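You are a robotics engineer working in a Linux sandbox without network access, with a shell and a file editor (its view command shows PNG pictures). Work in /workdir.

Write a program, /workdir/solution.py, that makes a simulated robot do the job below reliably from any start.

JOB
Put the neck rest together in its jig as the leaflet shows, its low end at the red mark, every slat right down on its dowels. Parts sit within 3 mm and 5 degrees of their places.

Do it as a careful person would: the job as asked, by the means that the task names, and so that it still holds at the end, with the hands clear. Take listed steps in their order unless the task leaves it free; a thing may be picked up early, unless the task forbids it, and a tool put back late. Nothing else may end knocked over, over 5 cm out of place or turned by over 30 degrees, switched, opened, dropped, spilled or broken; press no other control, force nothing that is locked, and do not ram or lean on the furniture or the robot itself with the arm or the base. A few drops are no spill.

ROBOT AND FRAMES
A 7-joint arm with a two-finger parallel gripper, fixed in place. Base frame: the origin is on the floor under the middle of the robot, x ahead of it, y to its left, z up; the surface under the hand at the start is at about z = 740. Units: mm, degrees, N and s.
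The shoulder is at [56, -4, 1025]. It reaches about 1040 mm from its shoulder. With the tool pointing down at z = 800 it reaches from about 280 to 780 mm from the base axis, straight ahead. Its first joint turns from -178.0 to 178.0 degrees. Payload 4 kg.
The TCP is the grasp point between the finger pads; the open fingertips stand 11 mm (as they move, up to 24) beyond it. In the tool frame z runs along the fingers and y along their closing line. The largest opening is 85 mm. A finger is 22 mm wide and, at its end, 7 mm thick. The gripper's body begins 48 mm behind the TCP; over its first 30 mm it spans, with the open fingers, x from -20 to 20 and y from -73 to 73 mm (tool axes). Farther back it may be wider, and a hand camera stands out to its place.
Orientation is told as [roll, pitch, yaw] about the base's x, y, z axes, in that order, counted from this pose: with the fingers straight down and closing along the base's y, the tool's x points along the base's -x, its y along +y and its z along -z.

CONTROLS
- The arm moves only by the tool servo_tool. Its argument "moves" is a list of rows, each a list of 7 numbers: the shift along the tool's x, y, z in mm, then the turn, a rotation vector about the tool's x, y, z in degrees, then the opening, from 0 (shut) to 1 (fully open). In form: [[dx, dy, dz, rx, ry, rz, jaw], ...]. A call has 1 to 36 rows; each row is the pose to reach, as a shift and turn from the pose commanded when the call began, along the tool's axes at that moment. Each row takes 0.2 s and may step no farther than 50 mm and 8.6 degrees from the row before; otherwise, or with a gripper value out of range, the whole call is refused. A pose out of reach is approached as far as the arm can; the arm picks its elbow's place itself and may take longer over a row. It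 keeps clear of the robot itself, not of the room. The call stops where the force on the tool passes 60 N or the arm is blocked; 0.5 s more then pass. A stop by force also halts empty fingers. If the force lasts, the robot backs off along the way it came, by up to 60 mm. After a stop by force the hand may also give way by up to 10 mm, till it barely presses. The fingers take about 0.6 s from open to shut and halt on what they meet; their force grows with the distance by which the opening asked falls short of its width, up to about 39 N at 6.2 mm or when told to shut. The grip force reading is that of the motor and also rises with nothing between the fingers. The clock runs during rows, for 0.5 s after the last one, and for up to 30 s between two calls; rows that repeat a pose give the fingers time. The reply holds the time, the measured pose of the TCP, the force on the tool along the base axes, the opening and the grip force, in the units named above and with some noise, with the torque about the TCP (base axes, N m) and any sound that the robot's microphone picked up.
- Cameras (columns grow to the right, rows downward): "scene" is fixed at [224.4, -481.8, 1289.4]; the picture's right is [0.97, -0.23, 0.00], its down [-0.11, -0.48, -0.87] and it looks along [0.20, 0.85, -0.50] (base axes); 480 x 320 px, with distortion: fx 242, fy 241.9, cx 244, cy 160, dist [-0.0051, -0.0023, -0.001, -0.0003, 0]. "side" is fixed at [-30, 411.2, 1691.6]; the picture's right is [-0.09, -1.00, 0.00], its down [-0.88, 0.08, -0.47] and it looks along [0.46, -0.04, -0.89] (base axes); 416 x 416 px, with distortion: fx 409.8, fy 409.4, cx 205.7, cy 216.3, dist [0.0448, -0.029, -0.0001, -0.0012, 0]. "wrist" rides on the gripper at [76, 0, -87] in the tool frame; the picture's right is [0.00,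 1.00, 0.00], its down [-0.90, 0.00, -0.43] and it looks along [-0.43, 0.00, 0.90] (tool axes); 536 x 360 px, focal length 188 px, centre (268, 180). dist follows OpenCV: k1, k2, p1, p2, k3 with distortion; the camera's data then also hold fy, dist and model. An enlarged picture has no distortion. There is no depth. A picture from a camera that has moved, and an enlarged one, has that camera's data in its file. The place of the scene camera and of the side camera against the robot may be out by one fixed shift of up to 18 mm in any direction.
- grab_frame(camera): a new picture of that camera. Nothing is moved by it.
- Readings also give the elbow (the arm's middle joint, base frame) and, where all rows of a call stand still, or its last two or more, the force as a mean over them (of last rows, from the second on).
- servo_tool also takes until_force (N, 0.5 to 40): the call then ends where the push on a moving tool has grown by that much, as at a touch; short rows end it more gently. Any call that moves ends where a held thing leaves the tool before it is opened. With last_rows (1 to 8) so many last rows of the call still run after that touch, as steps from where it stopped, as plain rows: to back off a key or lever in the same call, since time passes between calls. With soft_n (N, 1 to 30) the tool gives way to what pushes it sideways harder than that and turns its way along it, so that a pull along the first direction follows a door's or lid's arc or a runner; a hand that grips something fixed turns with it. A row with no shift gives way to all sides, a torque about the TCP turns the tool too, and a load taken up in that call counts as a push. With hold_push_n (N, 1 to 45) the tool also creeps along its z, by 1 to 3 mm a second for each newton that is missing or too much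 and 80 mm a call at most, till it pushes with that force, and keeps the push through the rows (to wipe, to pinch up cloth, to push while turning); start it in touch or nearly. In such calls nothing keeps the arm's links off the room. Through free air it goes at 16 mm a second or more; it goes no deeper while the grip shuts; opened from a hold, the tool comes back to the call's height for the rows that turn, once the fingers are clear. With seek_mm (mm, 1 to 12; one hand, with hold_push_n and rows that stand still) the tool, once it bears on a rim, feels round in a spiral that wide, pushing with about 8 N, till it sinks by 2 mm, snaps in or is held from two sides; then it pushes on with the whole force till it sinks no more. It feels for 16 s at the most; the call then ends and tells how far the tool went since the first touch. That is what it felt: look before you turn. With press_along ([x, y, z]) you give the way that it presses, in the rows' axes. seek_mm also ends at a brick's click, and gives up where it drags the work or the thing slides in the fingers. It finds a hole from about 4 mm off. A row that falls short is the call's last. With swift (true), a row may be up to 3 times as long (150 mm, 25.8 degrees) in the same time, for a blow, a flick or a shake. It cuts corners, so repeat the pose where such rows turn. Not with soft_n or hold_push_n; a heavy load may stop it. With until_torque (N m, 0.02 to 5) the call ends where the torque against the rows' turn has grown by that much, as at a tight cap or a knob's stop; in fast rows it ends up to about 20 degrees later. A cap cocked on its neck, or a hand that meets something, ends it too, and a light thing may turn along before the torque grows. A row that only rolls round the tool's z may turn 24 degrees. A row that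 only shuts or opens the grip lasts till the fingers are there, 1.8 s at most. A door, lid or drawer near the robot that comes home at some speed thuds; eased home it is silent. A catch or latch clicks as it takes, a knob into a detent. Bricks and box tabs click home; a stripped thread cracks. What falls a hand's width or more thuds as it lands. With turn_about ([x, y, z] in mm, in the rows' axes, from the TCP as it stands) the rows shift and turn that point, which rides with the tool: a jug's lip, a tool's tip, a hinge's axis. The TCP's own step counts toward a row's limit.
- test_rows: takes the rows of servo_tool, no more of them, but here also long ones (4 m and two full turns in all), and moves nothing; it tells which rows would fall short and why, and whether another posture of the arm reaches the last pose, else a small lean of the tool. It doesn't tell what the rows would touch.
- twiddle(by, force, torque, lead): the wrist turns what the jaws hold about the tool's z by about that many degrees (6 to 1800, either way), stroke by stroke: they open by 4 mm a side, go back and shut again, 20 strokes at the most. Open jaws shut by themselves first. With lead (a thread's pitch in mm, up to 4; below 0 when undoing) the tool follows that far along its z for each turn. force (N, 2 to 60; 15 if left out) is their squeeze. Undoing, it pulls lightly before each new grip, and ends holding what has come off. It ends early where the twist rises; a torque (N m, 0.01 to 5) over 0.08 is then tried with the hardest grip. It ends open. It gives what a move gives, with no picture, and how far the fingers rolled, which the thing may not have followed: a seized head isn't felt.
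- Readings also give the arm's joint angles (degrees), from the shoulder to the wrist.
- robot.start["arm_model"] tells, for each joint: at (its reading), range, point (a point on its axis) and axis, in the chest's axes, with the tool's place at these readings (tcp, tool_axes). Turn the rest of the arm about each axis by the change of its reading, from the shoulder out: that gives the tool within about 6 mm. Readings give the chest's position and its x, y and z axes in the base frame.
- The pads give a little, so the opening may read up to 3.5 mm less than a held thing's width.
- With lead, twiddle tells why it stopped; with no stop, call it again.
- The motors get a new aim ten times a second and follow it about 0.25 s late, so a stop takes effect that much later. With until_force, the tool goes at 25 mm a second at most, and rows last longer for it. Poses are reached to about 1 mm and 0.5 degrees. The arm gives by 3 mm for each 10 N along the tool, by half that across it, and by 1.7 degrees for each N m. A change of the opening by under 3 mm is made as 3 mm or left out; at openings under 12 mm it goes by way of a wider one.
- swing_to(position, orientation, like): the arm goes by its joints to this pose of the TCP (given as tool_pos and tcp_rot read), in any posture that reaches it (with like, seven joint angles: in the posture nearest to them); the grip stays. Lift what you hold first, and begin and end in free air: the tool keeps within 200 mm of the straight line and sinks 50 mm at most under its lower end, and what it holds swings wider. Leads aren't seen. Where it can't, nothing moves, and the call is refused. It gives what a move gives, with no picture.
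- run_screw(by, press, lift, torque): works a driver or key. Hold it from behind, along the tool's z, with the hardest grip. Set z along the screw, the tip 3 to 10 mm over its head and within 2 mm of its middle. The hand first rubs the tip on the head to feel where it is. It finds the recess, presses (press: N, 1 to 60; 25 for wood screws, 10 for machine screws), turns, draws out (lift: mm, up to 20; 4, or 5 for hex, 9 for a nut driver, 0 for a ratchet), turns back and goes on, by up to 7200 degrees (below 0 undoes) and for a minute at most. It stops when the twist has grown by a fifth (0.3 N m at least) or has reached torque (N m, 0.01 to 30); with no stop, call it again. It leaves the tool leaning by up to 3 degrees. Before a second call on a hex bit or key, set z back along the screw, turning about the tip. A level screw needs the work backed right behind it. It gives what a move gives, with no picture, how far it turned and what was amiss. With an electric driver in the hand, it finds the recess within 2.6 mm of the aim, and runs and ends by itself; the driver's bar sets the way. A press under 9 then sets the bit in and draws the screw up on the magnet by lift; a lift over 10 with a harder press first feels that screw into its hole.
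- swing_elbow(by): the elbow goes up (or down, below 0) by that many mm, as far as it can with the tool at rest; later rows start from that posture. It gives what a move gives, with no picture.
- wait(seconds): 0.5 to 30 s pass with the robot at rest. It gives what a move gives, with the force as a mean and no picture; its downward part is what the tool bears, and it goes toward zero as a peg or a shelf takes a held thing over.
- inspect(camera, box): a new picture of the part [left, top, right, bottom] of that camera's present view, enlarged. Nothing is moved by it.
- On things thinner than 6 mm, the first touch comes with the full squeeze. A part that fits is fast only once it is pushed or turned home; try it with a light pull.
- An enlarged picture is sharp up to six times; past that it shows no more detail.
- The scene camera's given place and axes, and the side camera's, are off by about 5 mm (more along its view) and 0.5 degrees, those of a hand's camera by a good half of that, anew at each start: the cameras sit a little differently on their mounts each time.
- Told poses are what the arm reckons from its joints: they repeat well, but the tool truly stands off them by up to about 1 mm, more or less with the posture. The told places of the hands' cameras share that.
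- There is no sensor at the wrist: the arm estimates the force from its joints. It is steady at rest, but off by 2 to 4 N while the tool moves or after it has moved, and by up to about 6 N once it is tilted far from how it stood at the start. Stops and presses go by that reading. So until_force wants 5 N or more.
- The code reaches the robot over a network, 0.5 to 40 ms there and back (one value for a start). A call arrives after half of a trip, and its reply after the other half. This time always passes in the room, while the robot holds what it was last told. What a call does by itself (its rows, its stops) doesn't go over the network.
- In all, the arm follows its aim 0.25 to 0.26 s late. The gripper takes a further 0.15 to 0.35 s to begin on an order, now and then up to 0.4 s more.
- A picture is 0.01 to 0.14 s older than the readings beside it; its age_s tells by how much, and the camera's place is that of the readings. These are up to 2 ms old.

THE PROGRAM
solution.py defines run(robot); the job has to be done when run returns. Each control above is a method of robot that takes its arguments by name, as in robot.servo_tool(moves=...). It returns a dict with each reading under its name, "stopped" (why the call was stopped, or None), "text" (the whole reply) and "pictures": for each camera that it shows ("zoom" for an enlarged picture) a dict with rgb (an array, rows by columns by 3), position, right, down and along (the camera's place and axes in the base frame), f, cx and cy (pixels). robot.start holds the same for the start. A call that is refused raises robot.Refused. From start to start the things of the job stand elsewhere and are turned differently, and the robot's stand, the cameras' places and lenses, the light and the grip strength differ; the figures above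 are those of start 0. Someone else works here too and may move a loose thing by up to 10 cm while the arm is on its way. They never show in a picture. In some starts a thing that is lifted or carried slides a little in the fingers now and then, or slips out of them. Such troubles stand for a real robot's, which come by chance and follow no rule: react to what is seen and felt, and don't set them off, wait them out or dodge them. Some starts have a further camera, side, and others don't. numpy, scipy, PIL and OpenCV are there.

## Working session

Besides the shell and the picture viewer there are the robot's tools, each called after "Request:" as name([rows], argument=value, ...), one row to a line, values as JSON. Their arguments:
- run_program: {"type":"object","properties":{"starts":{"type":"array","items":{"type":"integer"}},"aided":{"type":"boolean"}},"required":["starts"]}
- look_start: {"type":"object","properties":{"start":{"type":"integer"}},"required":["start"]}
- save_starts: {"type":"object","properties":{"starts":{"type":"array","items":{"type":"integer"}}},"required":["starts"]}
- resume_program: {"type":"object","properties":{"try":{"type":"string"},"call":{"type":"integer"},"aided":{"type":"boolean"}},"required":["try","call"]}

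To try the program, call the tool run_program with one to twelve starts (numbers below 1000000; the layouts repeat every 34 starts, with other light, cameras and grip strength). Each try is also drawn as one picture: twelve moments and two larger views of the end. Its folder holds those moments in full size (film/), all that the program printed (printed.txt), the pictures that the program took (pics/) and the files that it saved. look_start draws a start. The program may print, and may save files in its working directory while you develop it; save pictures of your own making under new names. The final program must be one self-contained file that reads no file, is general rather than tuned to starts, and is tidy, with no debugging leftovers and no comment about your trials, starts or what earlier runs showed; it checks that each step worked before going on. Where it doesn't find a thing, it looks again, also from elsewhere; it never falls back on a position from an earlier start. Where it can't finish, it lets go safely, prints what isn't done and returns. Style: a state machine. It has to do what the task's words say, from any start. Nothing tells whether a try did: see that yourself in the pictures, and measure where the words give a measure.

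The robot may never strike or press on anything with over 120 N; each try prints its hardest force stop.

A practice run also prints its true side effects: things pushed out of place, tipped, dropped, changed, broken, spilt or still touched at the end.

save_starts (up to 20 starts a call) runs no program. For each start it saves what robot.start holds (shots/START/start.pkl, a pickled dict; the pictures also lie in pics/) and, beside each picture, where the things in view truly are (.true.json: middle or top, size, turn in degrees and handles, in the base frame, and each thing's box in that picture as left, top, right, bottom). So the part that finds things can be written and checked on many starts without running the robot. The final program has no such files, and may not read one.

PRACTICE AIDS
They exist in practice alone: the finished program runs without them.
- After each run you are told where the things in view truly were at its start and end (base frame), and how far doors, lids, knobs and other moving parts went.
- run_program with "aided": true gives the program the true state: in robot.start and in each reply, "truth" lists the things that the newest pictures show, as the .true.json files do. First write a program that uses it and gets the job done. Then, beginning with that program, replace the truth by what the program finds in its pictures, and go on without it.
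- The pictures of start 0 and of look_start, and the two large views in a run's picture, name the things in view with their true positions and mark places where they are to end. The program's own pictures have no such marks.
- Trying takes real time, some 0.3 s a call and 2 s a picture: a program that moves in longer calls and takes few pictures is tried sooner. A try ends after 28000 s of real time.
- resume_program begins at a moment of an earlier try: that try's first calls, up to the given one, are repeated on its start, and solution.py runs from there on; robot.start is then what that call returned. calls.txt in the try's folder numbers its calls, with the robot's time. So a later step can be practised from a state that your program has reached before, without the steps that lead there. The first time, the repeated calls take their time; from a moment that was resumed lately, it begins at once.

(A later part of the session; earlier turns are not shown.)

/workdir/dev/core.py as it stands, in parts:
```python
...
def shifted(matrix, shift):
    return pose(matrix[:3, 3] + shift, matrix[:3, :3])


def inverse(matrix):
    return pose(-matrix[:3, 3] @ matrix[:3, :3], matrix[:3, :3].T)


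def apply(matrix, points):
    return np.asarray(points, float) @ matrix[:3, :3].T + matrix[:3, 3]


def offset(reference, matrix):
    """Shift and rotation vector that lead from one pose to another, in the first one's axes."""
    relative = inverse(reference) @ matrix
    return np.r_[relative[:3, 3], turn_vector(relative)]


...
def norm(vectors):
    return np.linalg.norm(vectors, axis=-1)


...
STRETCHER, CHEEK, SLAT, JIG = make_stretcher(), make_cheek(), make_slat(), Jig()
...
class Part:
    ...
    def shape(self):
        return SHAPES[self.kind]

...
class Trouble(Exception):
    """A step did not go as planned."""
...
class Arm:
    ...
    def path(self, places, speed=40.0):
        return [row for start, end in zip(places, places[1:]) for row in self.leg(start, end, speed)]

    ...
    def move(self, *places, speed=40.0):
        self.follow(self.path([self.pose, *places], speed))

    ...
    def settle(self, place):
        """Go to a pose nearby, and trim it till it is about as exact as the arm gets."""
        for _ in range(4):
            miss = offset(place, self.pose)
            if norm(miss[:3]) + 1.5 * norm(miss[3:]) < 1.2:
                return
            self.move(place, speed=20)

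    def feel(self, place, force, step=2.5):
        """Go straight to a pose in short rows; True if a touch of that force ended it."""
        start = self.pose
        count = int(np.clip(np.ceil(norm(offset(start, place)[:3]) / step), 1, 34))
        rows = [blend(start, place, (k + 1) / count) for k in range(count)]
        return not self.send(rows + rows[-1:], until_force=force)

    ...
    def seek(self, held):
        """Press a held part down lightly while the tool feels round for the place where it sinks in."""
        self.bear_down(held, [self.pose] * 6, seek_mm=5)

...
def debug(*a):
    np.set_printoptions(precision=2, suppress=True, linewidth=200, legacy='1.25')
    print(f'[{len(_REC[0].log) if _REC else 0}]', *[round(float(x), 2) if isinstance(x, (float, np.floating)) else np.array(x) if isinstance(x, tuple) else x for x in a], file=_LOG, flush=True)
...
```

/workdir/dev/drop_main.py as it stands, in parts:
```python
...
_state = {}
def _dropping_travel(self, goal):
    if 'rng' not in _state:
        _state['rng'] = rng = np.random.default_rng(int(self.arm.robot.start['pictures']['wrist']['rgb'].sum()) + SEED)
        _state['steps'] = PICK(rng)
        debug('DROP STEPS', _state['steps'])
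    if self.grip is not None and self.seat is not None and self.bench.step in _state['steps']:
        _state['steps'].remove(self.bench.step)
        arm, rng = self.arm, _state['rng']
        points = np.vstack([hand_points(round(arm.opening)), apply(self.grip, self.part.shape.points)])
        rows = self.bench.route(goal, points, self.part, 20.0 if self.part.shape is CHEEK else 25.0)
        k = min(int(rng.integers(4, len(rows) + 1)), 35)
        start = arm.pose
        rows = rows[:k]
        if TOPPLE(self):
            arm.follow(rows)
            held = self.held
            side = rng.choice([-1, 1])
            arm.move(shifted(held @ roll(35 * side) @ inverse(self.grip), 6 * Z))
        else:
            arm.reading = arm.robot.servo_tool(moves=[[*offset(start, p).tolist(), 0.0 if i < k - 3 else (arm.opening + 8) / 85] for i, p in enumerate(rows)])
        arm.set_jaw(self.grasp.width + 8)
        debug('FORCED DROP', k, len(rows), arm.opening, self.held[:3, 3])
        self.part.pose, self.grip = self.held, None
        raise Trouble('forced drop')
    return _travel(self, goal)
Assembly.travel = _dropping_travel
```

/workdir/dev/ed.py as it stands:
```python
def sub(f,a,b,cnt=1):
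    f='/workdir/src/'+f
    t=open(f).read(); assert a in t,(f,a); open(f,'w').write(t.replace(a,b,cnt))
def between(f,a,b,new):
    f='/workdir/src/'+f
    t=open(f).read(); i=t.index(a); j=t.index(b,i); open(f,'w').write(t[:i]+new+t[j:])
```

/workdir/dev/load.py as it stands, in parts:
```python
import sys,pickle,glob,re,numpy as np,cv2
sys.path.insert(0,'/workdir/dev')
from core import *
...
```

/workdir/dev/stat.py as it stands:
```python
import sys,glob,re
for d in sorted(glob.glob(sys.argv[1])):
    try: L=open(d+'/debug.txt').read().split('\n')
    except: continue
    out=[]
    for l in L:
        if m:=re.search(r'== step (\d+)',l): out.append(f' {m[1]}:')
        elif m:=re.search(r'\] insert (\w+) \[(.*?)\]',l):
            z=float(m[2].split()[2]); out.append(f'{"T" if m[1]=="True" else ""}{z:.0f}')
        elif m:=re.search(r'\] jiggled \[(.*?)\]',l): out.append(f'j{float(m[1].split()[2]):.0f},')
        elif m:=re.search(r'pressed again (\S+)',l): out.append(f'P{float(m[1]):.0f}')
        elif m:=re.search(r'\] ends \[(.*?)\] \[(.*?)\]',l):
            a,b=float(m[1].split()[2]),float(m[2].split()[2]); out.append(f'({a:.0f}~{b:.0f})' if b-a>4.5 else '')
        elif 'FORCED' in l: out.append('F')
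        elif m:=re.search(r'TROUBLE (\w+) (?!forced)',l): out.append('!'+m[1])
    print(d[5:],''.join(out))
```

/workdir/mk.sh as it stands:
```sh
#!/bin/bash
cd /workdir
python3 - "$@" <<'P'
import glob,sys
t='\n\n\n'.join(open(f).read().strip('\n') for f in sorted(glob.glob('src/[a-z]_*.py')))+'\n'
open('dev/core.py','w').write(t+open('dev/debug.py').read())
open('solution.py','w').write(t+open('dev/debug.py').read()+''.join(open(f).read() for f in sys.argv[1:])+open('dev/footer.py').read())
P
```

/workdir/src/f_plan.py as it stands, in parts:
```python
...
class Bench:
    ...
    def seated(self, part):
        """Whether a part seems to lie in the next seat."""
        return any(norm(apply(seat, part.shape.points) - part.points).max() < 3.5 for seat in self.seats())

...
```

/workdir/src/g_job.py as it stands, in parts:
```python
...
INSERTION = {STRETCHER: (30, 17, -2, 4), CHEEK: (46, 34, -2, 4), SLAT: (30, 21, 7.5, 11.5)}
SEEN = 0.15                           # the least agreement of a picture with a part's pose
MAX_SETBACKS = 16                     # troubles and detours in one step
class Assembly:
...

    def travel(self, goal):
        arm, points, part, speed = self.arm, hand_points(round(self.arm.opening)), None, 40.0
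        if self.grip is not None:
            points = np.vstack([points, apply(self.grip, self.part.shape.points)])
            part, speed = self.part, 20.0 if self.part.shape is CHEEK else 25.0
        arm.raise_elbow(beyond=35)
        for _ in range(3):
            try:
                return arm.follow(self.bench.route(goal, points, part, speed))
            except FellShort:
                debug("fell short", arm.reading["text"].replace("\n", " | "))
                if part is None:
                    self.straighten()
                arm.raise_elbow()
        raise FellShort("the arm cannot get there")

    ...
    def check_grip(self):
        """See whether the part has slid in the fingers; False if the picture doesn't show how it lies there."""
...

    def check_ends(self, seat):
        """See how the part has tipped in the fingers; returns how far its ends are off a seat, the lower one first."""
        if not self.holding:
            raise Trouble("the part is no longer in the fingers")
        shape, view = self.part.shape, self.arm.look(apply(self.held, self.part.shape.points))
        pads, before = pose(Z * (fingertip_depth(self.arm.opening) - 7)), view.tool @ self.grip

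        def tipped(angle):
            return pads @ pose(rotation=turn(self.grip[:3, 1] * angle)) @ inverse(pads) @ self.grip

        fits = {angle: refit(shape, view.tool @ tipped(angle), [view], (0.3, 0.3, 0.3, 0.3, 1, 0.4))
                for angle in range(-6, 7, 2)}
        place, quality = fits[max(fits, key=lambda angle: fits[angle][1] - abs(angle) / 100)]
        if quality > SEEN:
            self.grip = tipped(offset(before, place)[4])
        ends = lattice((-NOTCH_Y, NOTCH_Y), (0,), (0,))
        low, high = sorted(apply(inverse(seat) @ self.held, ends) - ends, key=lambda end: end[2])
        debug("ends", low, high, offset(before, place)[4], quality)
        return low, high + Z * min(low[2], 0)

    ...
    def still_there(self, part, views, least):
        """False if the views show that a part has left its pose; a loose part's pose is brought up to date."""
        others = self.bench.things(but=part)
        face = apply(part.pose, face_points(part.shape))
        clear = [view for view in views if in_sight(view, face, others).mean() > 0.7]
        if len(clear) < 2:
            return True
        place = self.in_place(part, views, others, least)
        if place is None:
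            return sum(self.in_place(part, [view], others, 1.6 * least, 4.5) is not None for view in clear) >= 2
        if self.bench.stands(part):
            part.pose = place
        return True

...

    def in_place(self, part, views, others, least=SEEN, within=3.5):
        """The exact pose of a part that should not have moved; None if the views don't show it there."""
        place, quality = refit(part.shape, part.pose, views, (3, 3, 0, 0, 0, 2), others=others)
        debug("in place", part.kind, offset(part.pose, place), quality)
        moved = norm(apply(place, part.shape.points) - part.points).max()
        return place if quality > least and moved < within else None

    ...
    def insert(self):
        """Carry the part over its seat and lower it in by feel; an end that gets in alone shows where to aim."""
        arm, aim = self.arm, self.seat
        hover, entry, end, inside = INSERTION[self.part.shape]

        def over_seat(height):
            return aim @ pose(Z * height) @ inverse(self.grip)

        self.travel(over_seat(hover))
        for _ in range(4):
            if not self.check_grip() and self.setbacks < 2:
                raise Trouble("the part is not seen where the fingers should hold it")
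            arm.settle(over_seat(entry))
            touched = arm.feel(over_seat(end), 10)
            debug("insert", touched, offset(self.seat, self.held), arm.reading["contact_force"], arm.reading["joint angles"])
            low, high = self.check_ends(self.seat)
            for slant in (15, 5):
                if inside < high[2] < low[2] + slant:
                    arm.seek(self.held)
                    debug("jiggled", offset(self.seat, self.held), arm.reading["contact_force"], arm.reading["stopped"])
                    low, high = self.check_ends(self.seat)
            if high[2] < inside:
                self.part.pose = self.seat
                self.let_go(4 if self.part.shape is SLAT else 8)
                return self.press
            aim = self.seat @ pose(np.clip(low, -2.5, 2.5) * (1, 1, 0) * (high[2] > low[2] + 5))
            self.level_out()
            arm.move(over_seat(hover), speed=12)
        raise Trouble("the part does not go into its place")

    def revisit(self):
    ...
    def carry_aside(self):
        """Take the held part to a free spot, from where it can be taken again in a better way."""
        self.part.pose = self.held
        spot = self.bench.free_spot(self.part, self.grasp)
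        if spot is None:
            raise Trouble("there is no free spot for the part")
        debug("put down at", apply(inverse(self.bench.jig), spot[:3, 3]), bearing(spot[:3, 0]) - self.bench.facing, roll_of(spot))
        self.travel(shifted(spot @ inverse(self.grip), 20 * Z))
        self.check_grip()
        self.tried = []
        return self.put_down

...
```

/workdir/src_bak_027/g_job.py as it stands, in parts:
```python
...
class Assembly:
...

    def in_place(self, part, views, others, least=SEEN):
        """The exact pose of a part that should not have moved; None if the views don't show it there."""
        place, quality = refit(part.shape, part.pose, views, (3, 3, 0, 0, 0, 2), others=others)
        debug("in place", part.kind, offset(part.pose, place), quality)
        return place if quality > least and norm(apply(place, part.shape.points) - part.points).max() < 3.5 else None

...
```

```bash
cd /workdir; grep -v -E "   flat|   confirm|route|elbow" runs/029_start5/debug.txt | grep -B22 -A22 "TROUBLE press" | cut -c1-170; sed -n 297,332p runs/029_start10/debug.txt | grep -v -E "   flat|   confirm|route|elbow" | cut -c1-170
```

```text
[314] == step 4 pale [ 499.53 -326.77  739.02] roll 0.0 hand [-7.26  0.   27.75] [ 0.31 -0.   -0.95] 39.0 2.37 True 0 0
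[316] approach [ 1.37  0.39 -0.    0.    0.    0.36] 0.37 [-48.7, 31.9, 2.2, 97.1, -24.2, 45.5, 78.9]
[318] approach [ 0.12  0.52 -0.    0.    0.   -0.19] 0.38 [-46.2, 43.2, -0.6, 97.9, -28.5, 32.4, 81.9]
[320] down [ 0.06  0.08  0.09  0.22 -0.1  -0.05] 40.0
[321] shut 28.9 35.9 [-0.15  0.14  0.03  0.21 -0.2  -0.05]
[322] taken [ 1.3  -0.01  0.   -0.    0.    0.07] 0.66
[322] HELD pale [ 501.49 -325.58  746.39] 12.6 0.41
[322]    truth pale drilled slat in part [ 0.41 -0.52  1.61] in tool [ 0.88  0.52 -1.41] -167.0 0
[322] slide [ 0.  0. -0.]
[323] AIM OFF [-1.5  -2.13  0.   -0.    0.   -0.62]
[326] in hand [ 0.   -0.01 -0.18] 0.59 [-0.15  0.07  0.51 -0.01  0.4  -0.01] 0.6 28.9
[326] HELD pale [ 353.54 -148.26  821.52] -90.47 3.62
[326]    truth pale drilled slat in part [ 0.74 -0.51  0.51] in tool [ 0.87  0.51 -0.26] 90.0 4
[328] insert True [ 0.35  0.33 14.72  0.36 -0.07  0.04] [-1.2, 1.5, 2.5] [30.5, 30.2, 54.7, 137.8, -33.5, 15.9, -41.0]
[329] ends [ 0.31  0.4  14.48] [ 0.31  0.27 14.94] 0.2 0.63
[330] jiggled [1.36 3.14 0.4  0.54 0.03 0.11] [-1.3, 2.0, 3.3] stopped in row 6: it sank and bears again, or is held from two sides; the commanded pose is now the measure
[331] ends [1.34 3.33 0.15] [1.34 2.96 0.64] 0.11 0.68
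[335] pressed 0.37
[339] in place pale [ 1.8  -1.74  0.12  0.   -0.05 -0.66] 0.37
[346] in place cheek [-0.08  0.01  0.    0.   -0.    0.16] 0.24
[346] in place pale [ 1.04  1.64  0.    0.   -0.   -0.33] 0.28
[346] in place dark [ 0.08 -0.28  0.   -0.   -0.    0.12] 0.35
[346] astray pale [ 357.23 -150.53  786.78] -89.79 6.62 0.35 [0.37 0.37 0.37 0.37 0.37 0.37]
[346] rediscover pale [(array([ 356.37, -150.42,  794.23]), 7, 0.35), (array([ 356.43, -150.42,  794.37]), 7, 0.35)]
[346] survey [('dark', [37.0, -392.0, -12.0]), ('pale', [24.0, -306.0, -12.0]), ('pale', [60.0, -258.0, -12.0]), ('pale', [-40.0, -466.0, -12.0]), ('dark', [-30.0, 190.0,
[346] == step 4 pale [ 357.23 -150.53  786.78] roll 6.62 hand [ 7.26 -0.   27.75] [-0.31  0.   -0.95] 39.0 3.62 True 0 0
[348] approach [ 1.49  1.71 -0.22 -0.   -0.02 -0.16] 0.47 [-53.3, 18.2, -4.9, 109.9, -16.5, 61.7, 148.7]
[350] approach [-2.42  0.62 -0.04 -0.   -0.01 -0.06] 0.44 [-50.1, 27.5, -8.1, 120.2, -19.8, 41.6, 150.2]
[353] down [ 0.34 -0.22  0.44  0.09 -0.07  0.1 ] 40.0
[354] shut 29.2 36.5 [ 0.    0.2   0.18  0.09 -0.07  0.1 ]
```

```bash
cd /workdir; grep -v -E "   flat|   confirm|\] route|\] elbow" runs/029_start5/debug.txt | grep -B20 -A24 "TROUBLE press" | cut -c1-170
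```

```text
[152] shut 28.9 26.3 [-0.22  0.8   0.08  0.06 -0.1   0.12]
[153] taken [-0.25  0.02 -0.   -0.   -0.   -0.  ] 0.76
[153] HELD dark [ 437.45 -514.84  746.94] 177.5 0.0
[153]    truth dark drilled slat in part [0.44 0.18 1.06] in tool [-0.09  0.18 -1.15] 178.0 0
[153] slide [-0.  0.  0.]
[154] AIM OFF [-1.5  -2.13  0.   -0.   -0.   -0.62]
[156] in hand [ 0.   -0.01 -0.07] 0.68 [-0.06 -0.03 -0.02  0.   -0.14 -0.04] 0.69 28.9
[156] HELD dark [ 389.6  -147.18  824.62] -90.72 9.79
[156]    truth dark drilled slat in part [ 0.83 -0.51  0.48] in tool [-0.64 -0.51 -0.71] -91.0 10
[159] insert True [-0.23 -0.61 14.93  0.06  0.21 -0.3 ] [-1.2, 2.1, -1.7] [-76.5, 41.0, -49.7, 117.5, 15.9, 36.5, 111.8]
[160] ends [-0.16 -0.09 14.71] [-0.15 -1.13 15.11] -0.33 0.68
[161] jiggled [ 2.42  0.71  7.79  0.66 -2.95 -0.96] [1.6, 1.4, -1.7] stopped in row 6: it sank and bears again, or is held from two sides; the commanded pose is now the m
[162] ends [2.34 2.39 3.98] [ 2.18 -0.97 11.66] 0.75 0.45
[165] in hand [-0.    0.17 -3.07] 0.57 [-0.62 -0.48 -5.25  0.05  1.06 -0.21] 0.67 28.9
[165] HELD dark [ 392.12 -149.94  821.37] -90.62 10.37
[165]    truth dark drilled slat in part [0.91 1.08 6.56] in tool [ 0.98  1.06 -6.56] -91.0 10
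[168] insert False [ 2.36  1.78  7.19  0.02 -0.18 -0.11] [0.7, 1.6, -0.6] [-74.6, 40.1, -48.5, 117.8, 17.3, 35.3, 110.1]
[169] ends [2.34 1.99 6.97] [2.36 1.58 7.41] 0.05 0.62
[174] pressed 9.0
[175] pressed again 8.84
[176] TROUBLE press the part is not right down in its place time: 346.9 | tool_pos: [387.8, -158.0, 850.9] | tcp_rot: [10.2, 16.3, -87.7] | contact_force: [1.1, 2.2, -0.1
[186] in place pale [-0.73 -0.16 -0.01 -0.   -0.01  0.18] 0.32
[186] in place pale [-0.73 -0.55 -0.    0.    0.   -0.13] 0.41
[186] astray dark [ 394.86 -149.87  796.21] 88.81 -10.68 0.42 [0.07 0.06 0.06 0.06 0.06 0.06]
[186] rediscover dark [(array([ 393.48, -149.33,  803.56]), -11, 0.42), (array([ 393.78, -149.3 ,  803.64]), 11, 0.42)]
[186] survey [('dark', [-5.0, 340.0, -12.0]), ('pale', [-18.0, 278.0, -12.0]), ('pale', [24.0, -256.0, -12.0]), ('pale', [-4.0, -308.0, -12.0]), ('pale', [-42.0, -478.0, 
[186] == step 5 dark [ 394.86 -149.87  796.21] roll -10.68 hand [-19.26   0.    34.25] [ 0.31 -0.   -0.95] 33.0 11.4 True 0 0
[188] approach [ 0.42 -0.97 -0.15  0.06  0.16 -0.86] 0.46 [-50.4, 15.5, -3.4, 109.4, -18.7, 59.8, 147.9]
[190] approach [ 0.2  -0.42 -0.07 -0.02 -0.06  0.29] 0.29 [-47.4, 25.8, -7.4, 119.8, -23.6, 37.7, 150.0]
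[191] down [-0.28 -0.24  0.03 -0.06 -0.09  0.09] 32.8
[192] shut 28.9 25.9 [-0.33 -0.2  -0.19 -0.06 -0.09  0.09]
[193] taken [ 0.53  0.35  0.1   0.01  0.01 -0.07] 0.28
[193] HELD dark [ 394.52 -148.74  803.45] 88.08 11.44
[193]    truth dark drilled slat in part [-1.45  0.01  2.5 ] in tool [-0.61 -0.01 -2.82] -92.0 11
[194] slide [ 0.  0. -0.]
[195] AIM OFF [-2.39  1.03  0.    0.   -0.    0.8 ]
[197] in hand [-0.   -0.09  0.5 ] 0.56 [-1.24 -0.15  1.29 -0.02 -0.28 -0.01] 0.61 28.9
[197] HELD dark [ 391.1  -151.46  826.8 ] 90.88 10.21
[197]    truth dark drilled slat in part [-1.55 -0.27  2.17] in tool [-0.8   0.27 -2.54] -89.0 10
[201] insert True [ 0.24  0.14 13.35 -0.6   0.09  0.04] [-0.5, 1.9, -0.8] [-51.2, 30.7, -9.7, 116.4, -23.4, 40.8, 154.1]
[202] ends [ 0.16  0.2  12.68] [ 0.16  0.07 13.89] 0.25 0.57
[203] jiggled [ 3.7  -0.63  6.04 -0.62 -2.29  0.51] [1.5, 1.1, -0.8] stopped in row 6: it sank and bears again, or is held from two sides; the commanded pose is now the m
[204] ends [ 4.5  -1.57 -0.53] [ 4.    0.33 13.55] -1.75 0.55
[207] in hand [-0.01 -0.49 -1.17] 0.53 [-1.23 -0.39 -0.38 -0.05 -0.92  0.07] 0.66 28.9
[207] HELD dark [ 392.46 -150.04  826.34] 91.09 9.95
```

```bash
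cd /workdir; cat dev/pp.py; python3 dev/pp.py 029_start5:156,162,165,169
```

```text
from load import *
out=[]
for a in sys.argv[1:]:
    d,idx=a.split(':'); log=load('runs/'+d)
    for i in map(int,idx.split(',')):
        while not(log[i-1][0] in('inspect','grab_frame')): i+=1
        r=log[i-1][2]
        im=list(r['pictures'].values())[0]['rgb'][...,::-1].copy(); im=cv2.resize(im,(536,360))
        cv2.putText(im,f'{d}:{i}',(5,15),0,0.5,(255,0,0),1); out.append(im)
out+=[out[0]*0]*(-len(out)%3)
cv2.imwrite('view/a.png',np.vstack([np.hstack(out[i:i+3]) for i in range(0,len(out),3)]))
```

View /workdir/view/a.png

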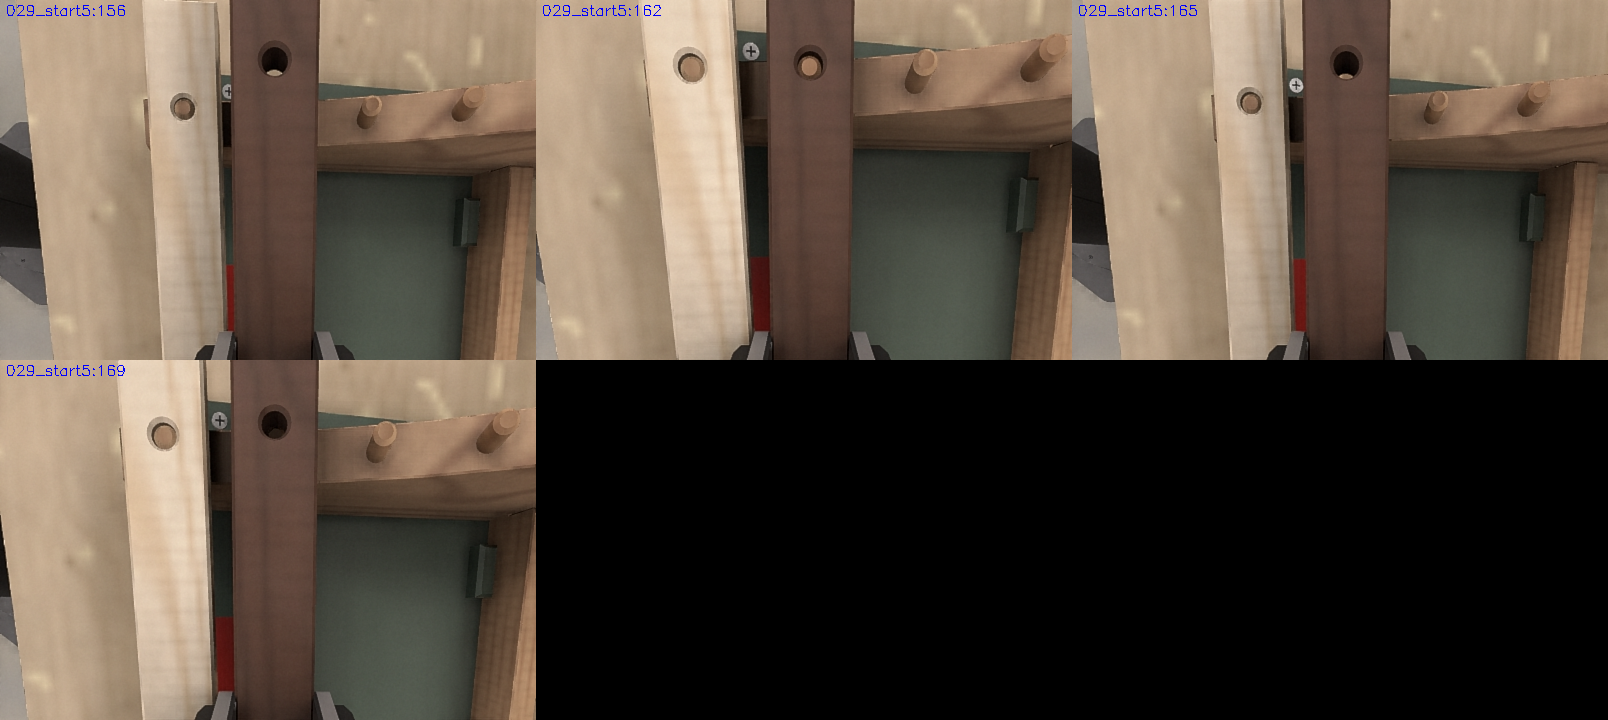

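```bash
cd /workdir; cat > /tmp/e.py <<'E'
import sys; sys.path.insert(0,'/workdir/dev')
from ed import *
between('g_job.py','''        for _ in range(4):
            if not self.check_grip()''','''            if high[2] < inside:''','''        if not self.check_grip() and self.setbacks < 2:
            raise Trouble("the part is not seen where the fingers should hold it")
        for _ in range(4):
            arm.settle(over_seat(entry))
            touched = arm.feel(over_seat(end), 10)
            debug("insert", touched, offset(self.seat, self.held), arm.reading["contact_force"], arm.reading["joint angles"])
            (low, high), before = self.check_ends(), np.inf
            while inside < high[2] < before - 5:
                arm.seek(self.held)
                debug("jiggled", offset(self.seat, self.held), arm.reading["contact_force"], arm.reading["stopped"])
                before, (low, high) = high[2], self.check_ends()
''')
sub('g_job.py','''            arm.move(over_seat(hover), speed=12)
''','''            arm.move(over_seat(hover), speed=12)
            self.check_ends()
''')
sub('g_job.py','''    def check_ends(self, seat):
        """See how the part has tipped in the fingers; returns how far its ends are off a seat, the lower one first."""''',
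'''    def check_ends(self):
        """See how the part has tipped in the fingers; returns how far its ends are off its seat, the lower first."""''')
sub('g_job.py','apply(inverse(seat) @ self.held, ends)','apply(inverse(self.seat) @ self.held, ends)')
sub('g_job.py','others, least=SEEN, within=3.5):','others, least=SEEN):')
sub('g_job.py','1.6 * least, 4.5)','1.6 * least)')
sub('g_job.py','''        moved = norm(apply(place, part.shape.points) - part.points).max()
        return place if quality > least and moved < within else None''','''        return place if quality > least and norm(apply(place, part.shape.points) - part.points).max() < 5 else None''')
sub('f_plan.py','part.points).max() < 3.5 for seat','part.points).max() < 5 for seat')
sub('g_job.py','''    def travel(self, goal):
        arm,''','''    def travel(self, goal, spare=0):
        """Go to a pose; a held part is carried so high that it would fall clear of the fingers if it slipped."""
        arm,''')
sub('g_job.py','''            points = np.vstack([points, apply(self.grip, self.part.shape.points)])
''','''            held, sag = apply(self.held, self.part.shape.points), SAG[self.part.shape] + spare
            points = np.vstack([points, apply(inverse(arm.pose), np.vstack([held, held - sag * Z]))])
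''')
sub('g_job.py','''SEEN = 0.15 ''','''SAG = {STRETCHER: 12, CHEEK: 42, SLAT: 6}   # how far a part can slide down between the fingers, less the usual gap
SEEN = 0.15 ''')
sub('g_job.py','self.travel(shifted(spot @ inverse(self.grip), 20 * Z))','self.travel(shifted(spot @ inverse(self.grip), 25 * Z), spare=20)')
E
python3 /tmp/e.py; sed -i 's/def _dropping_travel(self, goal):/def _dropping_travel(self, goal, **kw):/; s/return _travel(self, goal)/return _travel(self, goal, **kw)/' dev/drop_main.py; sed -i "s/out.append(f'({a:.0f}~{b:.0f})' if b-a>4.5 else '')/out.append(f'({a:.0f}~{b:.0f})' if b-a>4.5 and a<20 else '')/" dev/stat.py; ./mk.sh
```

```text
(no output)
```

Request:
run_program(starts=[8,11,13,15,16,18,20,21], aided=true)

```text
start 8: the program ran to its end; ended at 495 s after 268 calls; force stops 0; side effects: none; picture: runs/030_start8/film.png
truly, at the start (base frame, mm): notched stretcher middle [473.0, 76.0, 754.0], turned -1.0 degrees; notched stretcher middle [442.0, 115.0, 754.0], turned 0.0 degrees; dowelled cheek middle [464.0, 290.0, 793.0], turned -86.0 degrees; dowelled cheek middle [529.0, 353.0, 793.0], turned -90.0 degrees; pale drilled slat middle [474.0, -274.0, 747.0], turned 174.0 degrees; dark drilled slat middle [489.0, -464.0, 747.0], turned 2.0 degrees; pale drilled slat middle [571.0, -345.0, 747.0], turned 5.0 degrees; pale drilled slat middle [445.0, -407.0, 747.0], turned 1.0 degrees; pale drilled slat middle [442.0, 180.0, 747.0], turned 5.0 degrees; dark drilled slat middle [470.0, 241.0, 747.0], turned 0.0 degrees; pale drilled slat middle [532.0, -590.0, 747.0], turned 18.0 degrees
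truly, at the end (base frame, mm): notched stretcher middle [545.0, -100.0, 766.0], turned -90.0 degrees; notched stretcher middle [405.0, -100.0, 766.0], turned -90.0 degrees; dowelled cheek middle [475.0, -200.0, 805.0], turned -90.0 degrees; dowelled cheek middle [475.0, 0.0, 805.0], turned -90.0 degrees; pale drilled slat middle [358.0, -99.0, 793.0], turned 90.0 degrees; dark drilled slat middle [397.0, -100.0, 798.0], turned -90.0 degrees; pale drilled slat middle [436.0, -99.0, 807.0], turned 90.0 degrees; pale drilled slat middle [473.0, -99.0, 820.0], turned 90.0 degrees; pale drilled slat middle [510.0, -100.0, 835.0], turned 90.0 degrees; dark drilled slat middle [549.0, -100.0, 847.0], turned -90.0 degrees; pale drilled slat middle [591.0, -101.0, 851.0], turned -90.0 degrees

start 11: the program ran to its end; ended at 485 s after 264 calls; force stops 0; side effects: none; picture: runs/030_start11/film.png
truly, at the start (base frame, mm): notched stretcher middle [428.0, 464.0, 754.0], turned 40.0 degrees; notched stretcher middle [407.0, 517.0, 754.0], turned -138.0 degrees; dowelled cheek middle [266.0, 612.0, 793.0], turned -42.0 degrees; dowelled cheek middle [213.0, 681.0, 793.0], turned -30.0 degrees; pale drilled slat middle [731.0, 263.0, 747.0], turned -127.0 degrees; dark drilled slat middle [789.0, 64.0, 747.0], turned 47.0 degrees; pale drilled slat middle [739.0, 159.0, 747.0], turned 45.0 degrees; pale drilled slat middle [762.0, 115.0, 747.0], turned 45.0 degrees; pale drilled slat middle [398.0, 582.0, 747.0], turned 45.0 degrees; dark drilled slat middle [318.0, 581.0, 747.0], turned 48.0 degrees; pale drilled slat middle [910.0, 99.0, 747.0], turned 41.0 degrees
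truly, at the end (base frame, mm): notched stretcher middle [597.0, 386.0, 766.0], turned -45.0 degrees; notched stretcher middle [498.0, 287.0, 766.0], turned 135.0 degrees; dowelled cheek middle [477.0, 407.0, 805.0], turned -45.0 degrees; dowelled cheek middle [619.0, 266.0, 805.0], turned -45.0 degrees; pale drilled slat middle [466.0, 254.0, 793.0], turned 135.0 degrees; dark drilled slat middle [601.0, 389.0, 847.0], turned -45.0 degrees; pale drilled slat middle [546.0, 335.0, 820.0], turned -45.0 degrees; pale drilled slat middle [573.0, 361.0, 835.0], turned -45.0 degrees; pale drilled slat middle [520.0, 309.0, 807.0], turned -45.0 degrees; dark drilled slat middle [493.0, 282.0, 798.0], turned -45.0 degrees; pale drilled slat middle [630.0, 419.0, 851.0], turned -45.0 degrees

start 13: the program ran to its end; ended at 628 s after 304 calls; force stops 0; side effects: none; picture: runs/030_start13/film.png
truly, at the start (base frame, mm): notched stretcher middle [255.0, 507.0, 754.0], turned 53.0 degrees; notched stretcher middle [241.0, 565.0, 754.0], turned 45.0 degrees; dowelled cheek middle [110.0, 669.0, 793.0], turned -44.0 degrees; dowelled cheek middle [97.0, 793.0, 793.0], turned -67.0 degrees; pale drilled slat middle [539.0, 259.0, 747.0], turned 46.0 degrees; dark drilled slat middle [694.0, 174.0, 747.0], turned 45.0 degrees; pale drilled slat middle [606.0, 259.0, 747.0], turned 45.0 degrees; pale drilled slat middle [654.0, 228.0, 747.0], turned 47.0 degrees; pale drilled slat middle [188.0, 587.0, 747.0], turned 42.0 degrees; dark drilled slat middle [124.0, 620.0, 747.0], turned 45.0 degrees; pale drilled slat middle [746.0, 89.0, 747.0], turned -132.0 degrees
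truly, at the end (base frame, mm): notched stretcher middle [456.0, 457.0, 766.0], turned 135.0 degrees; notched stretcher middle [357.0, 358.0, 766.0], turned 135.0 degrees; dowelled cheek middle [477.0, 337.0, 805.0], turned -45.0 degrees; dowelled cheek middle [336.0, 478.0, 805.0], turned -45.0 degrees; pale drilled slat middle [324.0, 325.0, 793.0], turned 135.0 degrees; dark drilled slat middle [352.0, 353.0, 798.0], turned 135.0 degrees; pale drilled slat middle [379.0, 380.0, 807.0], turned 135.0 degrees; pale drilled slat middle [405.0, 406.0, 820.0], turned 135.0 degrees; pale drilled slat middle [431.0, 432.0, 835.0], turned 135.0 degrees; dark drilled slat middle [459.0, 460.0, 847.0], turned 135.0 degrees; pale drilled slat middle [488.0, 489.0, 851.0], turned -45.0 degrees
In state 'approach': the part is no longer where it was seen

start 15: the program ran to its end; ended at 493 s after 267 calls; force stops 0; side effects: none; picture: runs/030_start15/film.png
truly, at the start (base frame, mm): notched stretcher middle [426.0, 69.0, 754.0], turned 5.0 degrees; notched stretcher middle [471.0, 113.0, 754.0], turned 0.0 degrees; dowelled cheek middle [512.0, 292.0, 793.0], turned -86.0 degrees; dowelled cheek middle [444.0, 375.0, 793.0], turned -76.0 degrees; pale drilled slat middle [466.0, -289.0, 747.0], turned 2.0 degrees; dark drilled slat middle [510.0, -482.0, 747.0], turned -4.0 degrees; pale drilled slat middle [458.0, -349.0, 747.0], turned -2.0 degrees; pale drilled slat middle [501.0, -413.0, 747.0], turned 2.0 degrees; pale drilled slat middle [470.0, 183.0, 747.0], turned 0.0 degrees; dark drilled slat middle [435.0, 230.0, 747.0], turned 0.0 degrees; pale drilled slat middle [535.0, -555.0, 747.0], turned -1.0 degrees
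truly, at the end (base frame, mm): notched stretcher middle [545.0, -100.0, 766.0], turned -90.0 degrees; notched stretcher middle [405.0, -100.0, 766.0], turned -90.0 degrees; dowelled cheek middle [476.0, -200.0, 805.0], turned -90.0 degrees; dowelled cheek middle [475.0, 0.0, 805.0], turned -90.0 degrees; pale drilled slat middle [359.0, -100.0, 793.0], turned -90.0 degrees; dark drilled slat middle [398.0, -100.0, 798.0], turned -90.0 degrees; pale drilled slat middle [436.0, -100.0, 807.0], turned 90.0 degrees; pale drilled slat middle [473.0, -100.0, 820.0], turned 90.0 degrees; pale drilled slat middle [591.0, -101.0, 851.0], turned -90.0 degrees; dark drilled slat middle [550.0, -100.0, 847.0], turned -90.0 degrees; pale drilled slat middle [510.0, -100.0, 835.0], turned 90.0 degrees

start 16: the program ran to its end; ended at 569 s after 289 calls; force stops 0; side effects: none; picture: runs/030_start16/film.png
truly, at the start (base frame, mm): notched stretcher middle [244.0, 515.0, 754.0], turned -142.0 degrees; notched stretcher middle [15.0, 773.0, 754.0], turned 28.0 degrees; dowelled cheek middle [115.0, 670.0, 793.0], turned -42.0 degrees; dowelled cheek middle [35.0, 681.0, 793.0], turned -46.0 degrees; pale drilled slat middle [472.0, 215.0, 747.0], turned 36.0 degrees; dark drilled slat middle [649.0, 112.0, 747.0], turned 43.0 degrees; pale drilled slat middle [560.0, 201.0, 747.0], turned 44.0 degrees; pale drilled slat middle [568.0, 125.0, 747.0], turned 47.0 degrees; pale drilled slat middle [161.0, 512.0, 747.0], turned 46.0 degrees; dark drilled slat middle [209.0, 655.0, 747.0], turned 49.0 degrees; pale drilled slat middle [646.0, 29.0, 747.0], turned 44.0 degrees; leaflet middle [628.0, 522.0, 873.0], turned -47.0 degrees
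truly, at the end (base frame, mm): notched stretcher middle [421.0, 421.0, 766.0], turned -45.0 degrees; notched stretcher middle [322.0, 322.0, 766.0], turned 135.0 degrees; dowelled cheek middle [301.0, 442.0, 805.0], turned -45.0 degrees; dowelled cheek middle [443.0, 301.0, 805.0], turned -45.0 degrees; pale drilled slat middle [290.0, 289.0, 793.0], turned 135.0 degrees; dark drilled slat middle [424.0, 424.0, 847.0], turned 135.0 degrees; pale drilled slat middle [396.0, 396.0, 835.0], turned 135.0 degrees; pale drilled slat middle [453.0, 454.0, 851.0], turned 135.0 degrees; pale drilled slat middle [344.0, 344.0, 807.0], turned -45.0 degrees; dark drilled slat middle [317.0, 316.0, 798.0], turned 135.0 degrees; pale drilled slat middle [370.0, 370.0, 820.0], turned 135.0 degrees; leaflet middle [628.0, 522.0, 873.0], turned -47.0 degrees
In state 'approach': the part is no longer where it was seen

start 18: the program ran to its end; ended at 494 s after 272 calls; force stops 0; side effects: none; picture: runs/030_start18/film.png
truly, at the start (base frame, mm): notched stretcher middle [437.0, 27.0, 754.0], turned 9.0 degrees; notched stretcher middle [449.0, 92.0, 754.0], turned 0.0 degrees; dowelled cheek middle [520.0, 255.0, 793.0], turned -89.0 degrees; dowelled cheek middle [505.0, 310.0, 793.0], turned -89.0 degrees; pale drilled slat middle [490.0, -328.0, 747.0], turned 7.0 degrees; dark drilled slat middle [466.0, -527.0, 747.0], turned 4.0 degrees; pale drilled slat middle [474.0, -402.0, 747.0], turned -1.0 degrees; pale drilled slat middle [488.0, -462.0, 747.0], turned -3.0 degrees; pale drilled slat middle [441.0, 139.0, 747.0], turned -2.0 degrees; dark drilled slat middle [463.0, 207.0, 747.0], turned -1.0 degrees; pale drilled slat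 middle [492.0, -582.0, 747.0], turned 0.0 degrees; leaflet middle [782.0, -52.0, 873.0], turned -108.0 degrees
truly, at the end (base frame, mm): notched stretcher middle [545.0, -150.0, 766.0], turned -90.0 degrees; notched stretcher middle [405.0, -150.0, 766.0], turned -90.0 degrees; dowelled cheek middle [476.0, -250.0, 805.0], turned -90.0 degrees; dowelled cheek middle [475.0, -50.0, 805.0], turned -90.0 degrees; pale drilled slat middle [359.0, -151.0, 793.0], turned -90.0 degrees; dark drilled slat middle [398.0, -150.0, 798.0], turned 90.0 degrees; pale drilled slat middle [436.0, -150.0, 807.0], turned 90.0 degrees; pale drilled slat middle [473.0, -150.0, 820.0], turned 90.0 degrees; pale drilled slat middle [591.0, -150.0, 851.0], turned -90.0 degrees; dark drilled slat middle [549.0, -150.0, 847.0], turned -90.0 degrees; pale drilled slat middle [510.0, -150.0, 835.0], turned 90.0 degrees

start 20: the program ran to its end; ended at 533 s after 279 calls; force stops 0; side effects: none; picture: runs/030_start20/film.png
truly, at the start (base frame, mm): notched stretcher middle [239.0, 487.0, 754.0], turned 42.0 degrees; notched stretcher middle [199.0, 521.0, 754.0], turned 47.0 degrees; dowelled cheek middle [86.0, 642.0, 793.0], turned -45.0 degrees; dowelled cheek middle [9.0, 662.0, 793.0], turned -47.0 degrees; pale drilled slat middle [517.0, 243.0, 747.0], turned 50.0 degrees; dark drilled slat middle [654.0, 112.0, 747.0], turned 54.0 degrees; pale drilled slat middle [573.0, 208.0, 747.0], turned 47.0 degrees; pale drilled slat middle [585.0, 150.0, 747.0], turned 45.0 degrees; pale drilled slat middle [150.0, 557.0, 747.0], turned 48.0 degrees; dark drilled slat middle [122.0, 610.0, 747.0], turned 46.0 degrees; pale drilled slat middle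 [719.0, 66.0, 747.0], turned 42.0 degrees; leaflet middle [568.0, 578.0, 873.0], turned -50.0 degrees
truly, at the end (base frame, mm): notched stretcher middle [421.0, 421.0, 766.0], turned 135.0 degrees; notched stretcher middle [322.0, 322.0, 766.0], turned 135.0 degrees; dowelled cheek middle [443.0, 301.0, 805.0], turned -45.0 degrees; dowelled cheek middle [301.0, 442.0, 805.0], turned -45.0 degrees; pale drilled slat middle [290.0, 289.0, 793.0], turned 135.0 degrees; dark drilled slat middle [425.0, 424.0, 847.0], turned 135.0 degrees; pale drilled slat middle [453.0, 454.0, 851.0], turned 135.0 degrees; pale drilled slat middle [397.0, 396.0, 835.0], turned 135.0 degrees; pale drilled slat middle [344.0, 344.0, 807.0], turned 135.0 degrees; dark drilled slat middle [317.0, 316.0, 798.0], turned 135.0 degrees; pale drilled slat middle [370.0, 370.0, 820.0], turned 135.0 degrees; leaflet middle [568.0, 578.0, 873.0], turned -50.0 degrees

start 21: the program ran to its end; ended at 646 s after 323 calls; force stops 0; side effects: none; picture: runs/030_start21/film.png
truly, at the start (base frame, mm): notched stretcher middle [372.0, 480.0, 754.0], turned 39.0 degrees; notched stretcher middle [326.0, 527.0, 754.0], turned 49.0 degrees; dowelled cheek middle [231.0, 652.0, 793.0], turned -48.0 degrees; dowelled cheek middle [219.0, 767.0, 793.0], turned -30.0 degrees; pale drilled slat middle [639.0, 216.0, 747.0], turned 45.0 degrees; dark drilled slat middle [815.0, 109.0, 747.0], turned 46.0 degrees; pale drilled slat middle [691.0, 195.0, 747.0], turned 42.0 degrees; pale drilled slat middle [720.0, 142.0, 747.0], turned 46.0 degrees; pale drilled slat middle [273.0, 544.0, 747.0], turned 46.0 degrees; dark drilled slat middle [265.0, 615.0, 747.0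], turned 44.0 degrees; pale drilled slat middle [812.0, 23.0, 747.0], turned 48.0 degrees
truly, at the end (base frame, mm): notched stretcher middle [562.0, 420.0, 766.0], turned -45.0 degrees; notched stretcher middle [463.0, 322.0, 766.0], turned -45.0 degrees; dowelled cheek middle [584.0, 300.0, 805.0], turned -45.0 degrees; dowelled cheek middle [442.0, 441.0, 805.0], turned -45.0 degrees; pale drilled slat middle [430.0, 289.0, 793.0], turned -45.0 degrees; dark drilled slat middle [565.0, 423.0, 847.0], turned -45.0 degrees; pale drilled slat middle [485.0, 343.0, 807.0], turned -45.0 degrees; pale drilled slat middle [537.0, 396.0, 835.0], turned -45.0 degrees; pale drilled slat middle [511.0, 369.0, 820.0], turned -45.0 degrees; dark drilled slat middle [458.0, 316.0, 798.0], turned -45.0 degrees; pale drilled slat middle [595.0, 452.0, 851.0], turned -45.0 degrees
In state 'approach': the part is no longer where it was seen
In state 'take': the part slipped out of the fingers
In state 'insert': the part slipped out of the fingers
```

```bash
cd /workdir; python3 dev/stat.py 'runs/030*' | cut -c1-700
```

```text
030_start11  0:0 1:0 2:T14j0, 3:0 4:7 5:8 6:8 7:7 8:7 9:8 10:7
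030_start13  0:-0 1:!approach 1:-0 2:-0 3: 3:-0 4:8 5:7 6:8 7:8 8:7 9:8 10:7
030_start15  0:-2 1:-2 2:-0 3:T3 4:8 5:8 6:8 7:7 8:8 9:8 10:7
030_start16  0:-1 1:-1 2:T6(1~15)j0, 3:-0 4:8 5:8 6:!approach 6:7 7:7 8:8 9:8 10:8
030_start18  0:0 1:0 2:-0 3:-0 4:8 5:7 6:8 7:7 8:8 9:8 10:8
030_start20  0:-0 1:-0 2:-0 3:T12j-1, 4:T13j-1, 5:T15j6, 6:T15j8,(2~14)8 7:7 8:8 9:8 10:8
030_start21  0:T4(1~8)j0, 1:0 2:0 3:0 4:8 5:!approach 5:8 6:!take 6:7 7:8 8:8 9:7 10:!insert 10:T16j1,
030_start8  0:0 1:-0 2:-0 3:-0 4:8 5:8 6:7 7:8 8:7 9:8 10:7
```

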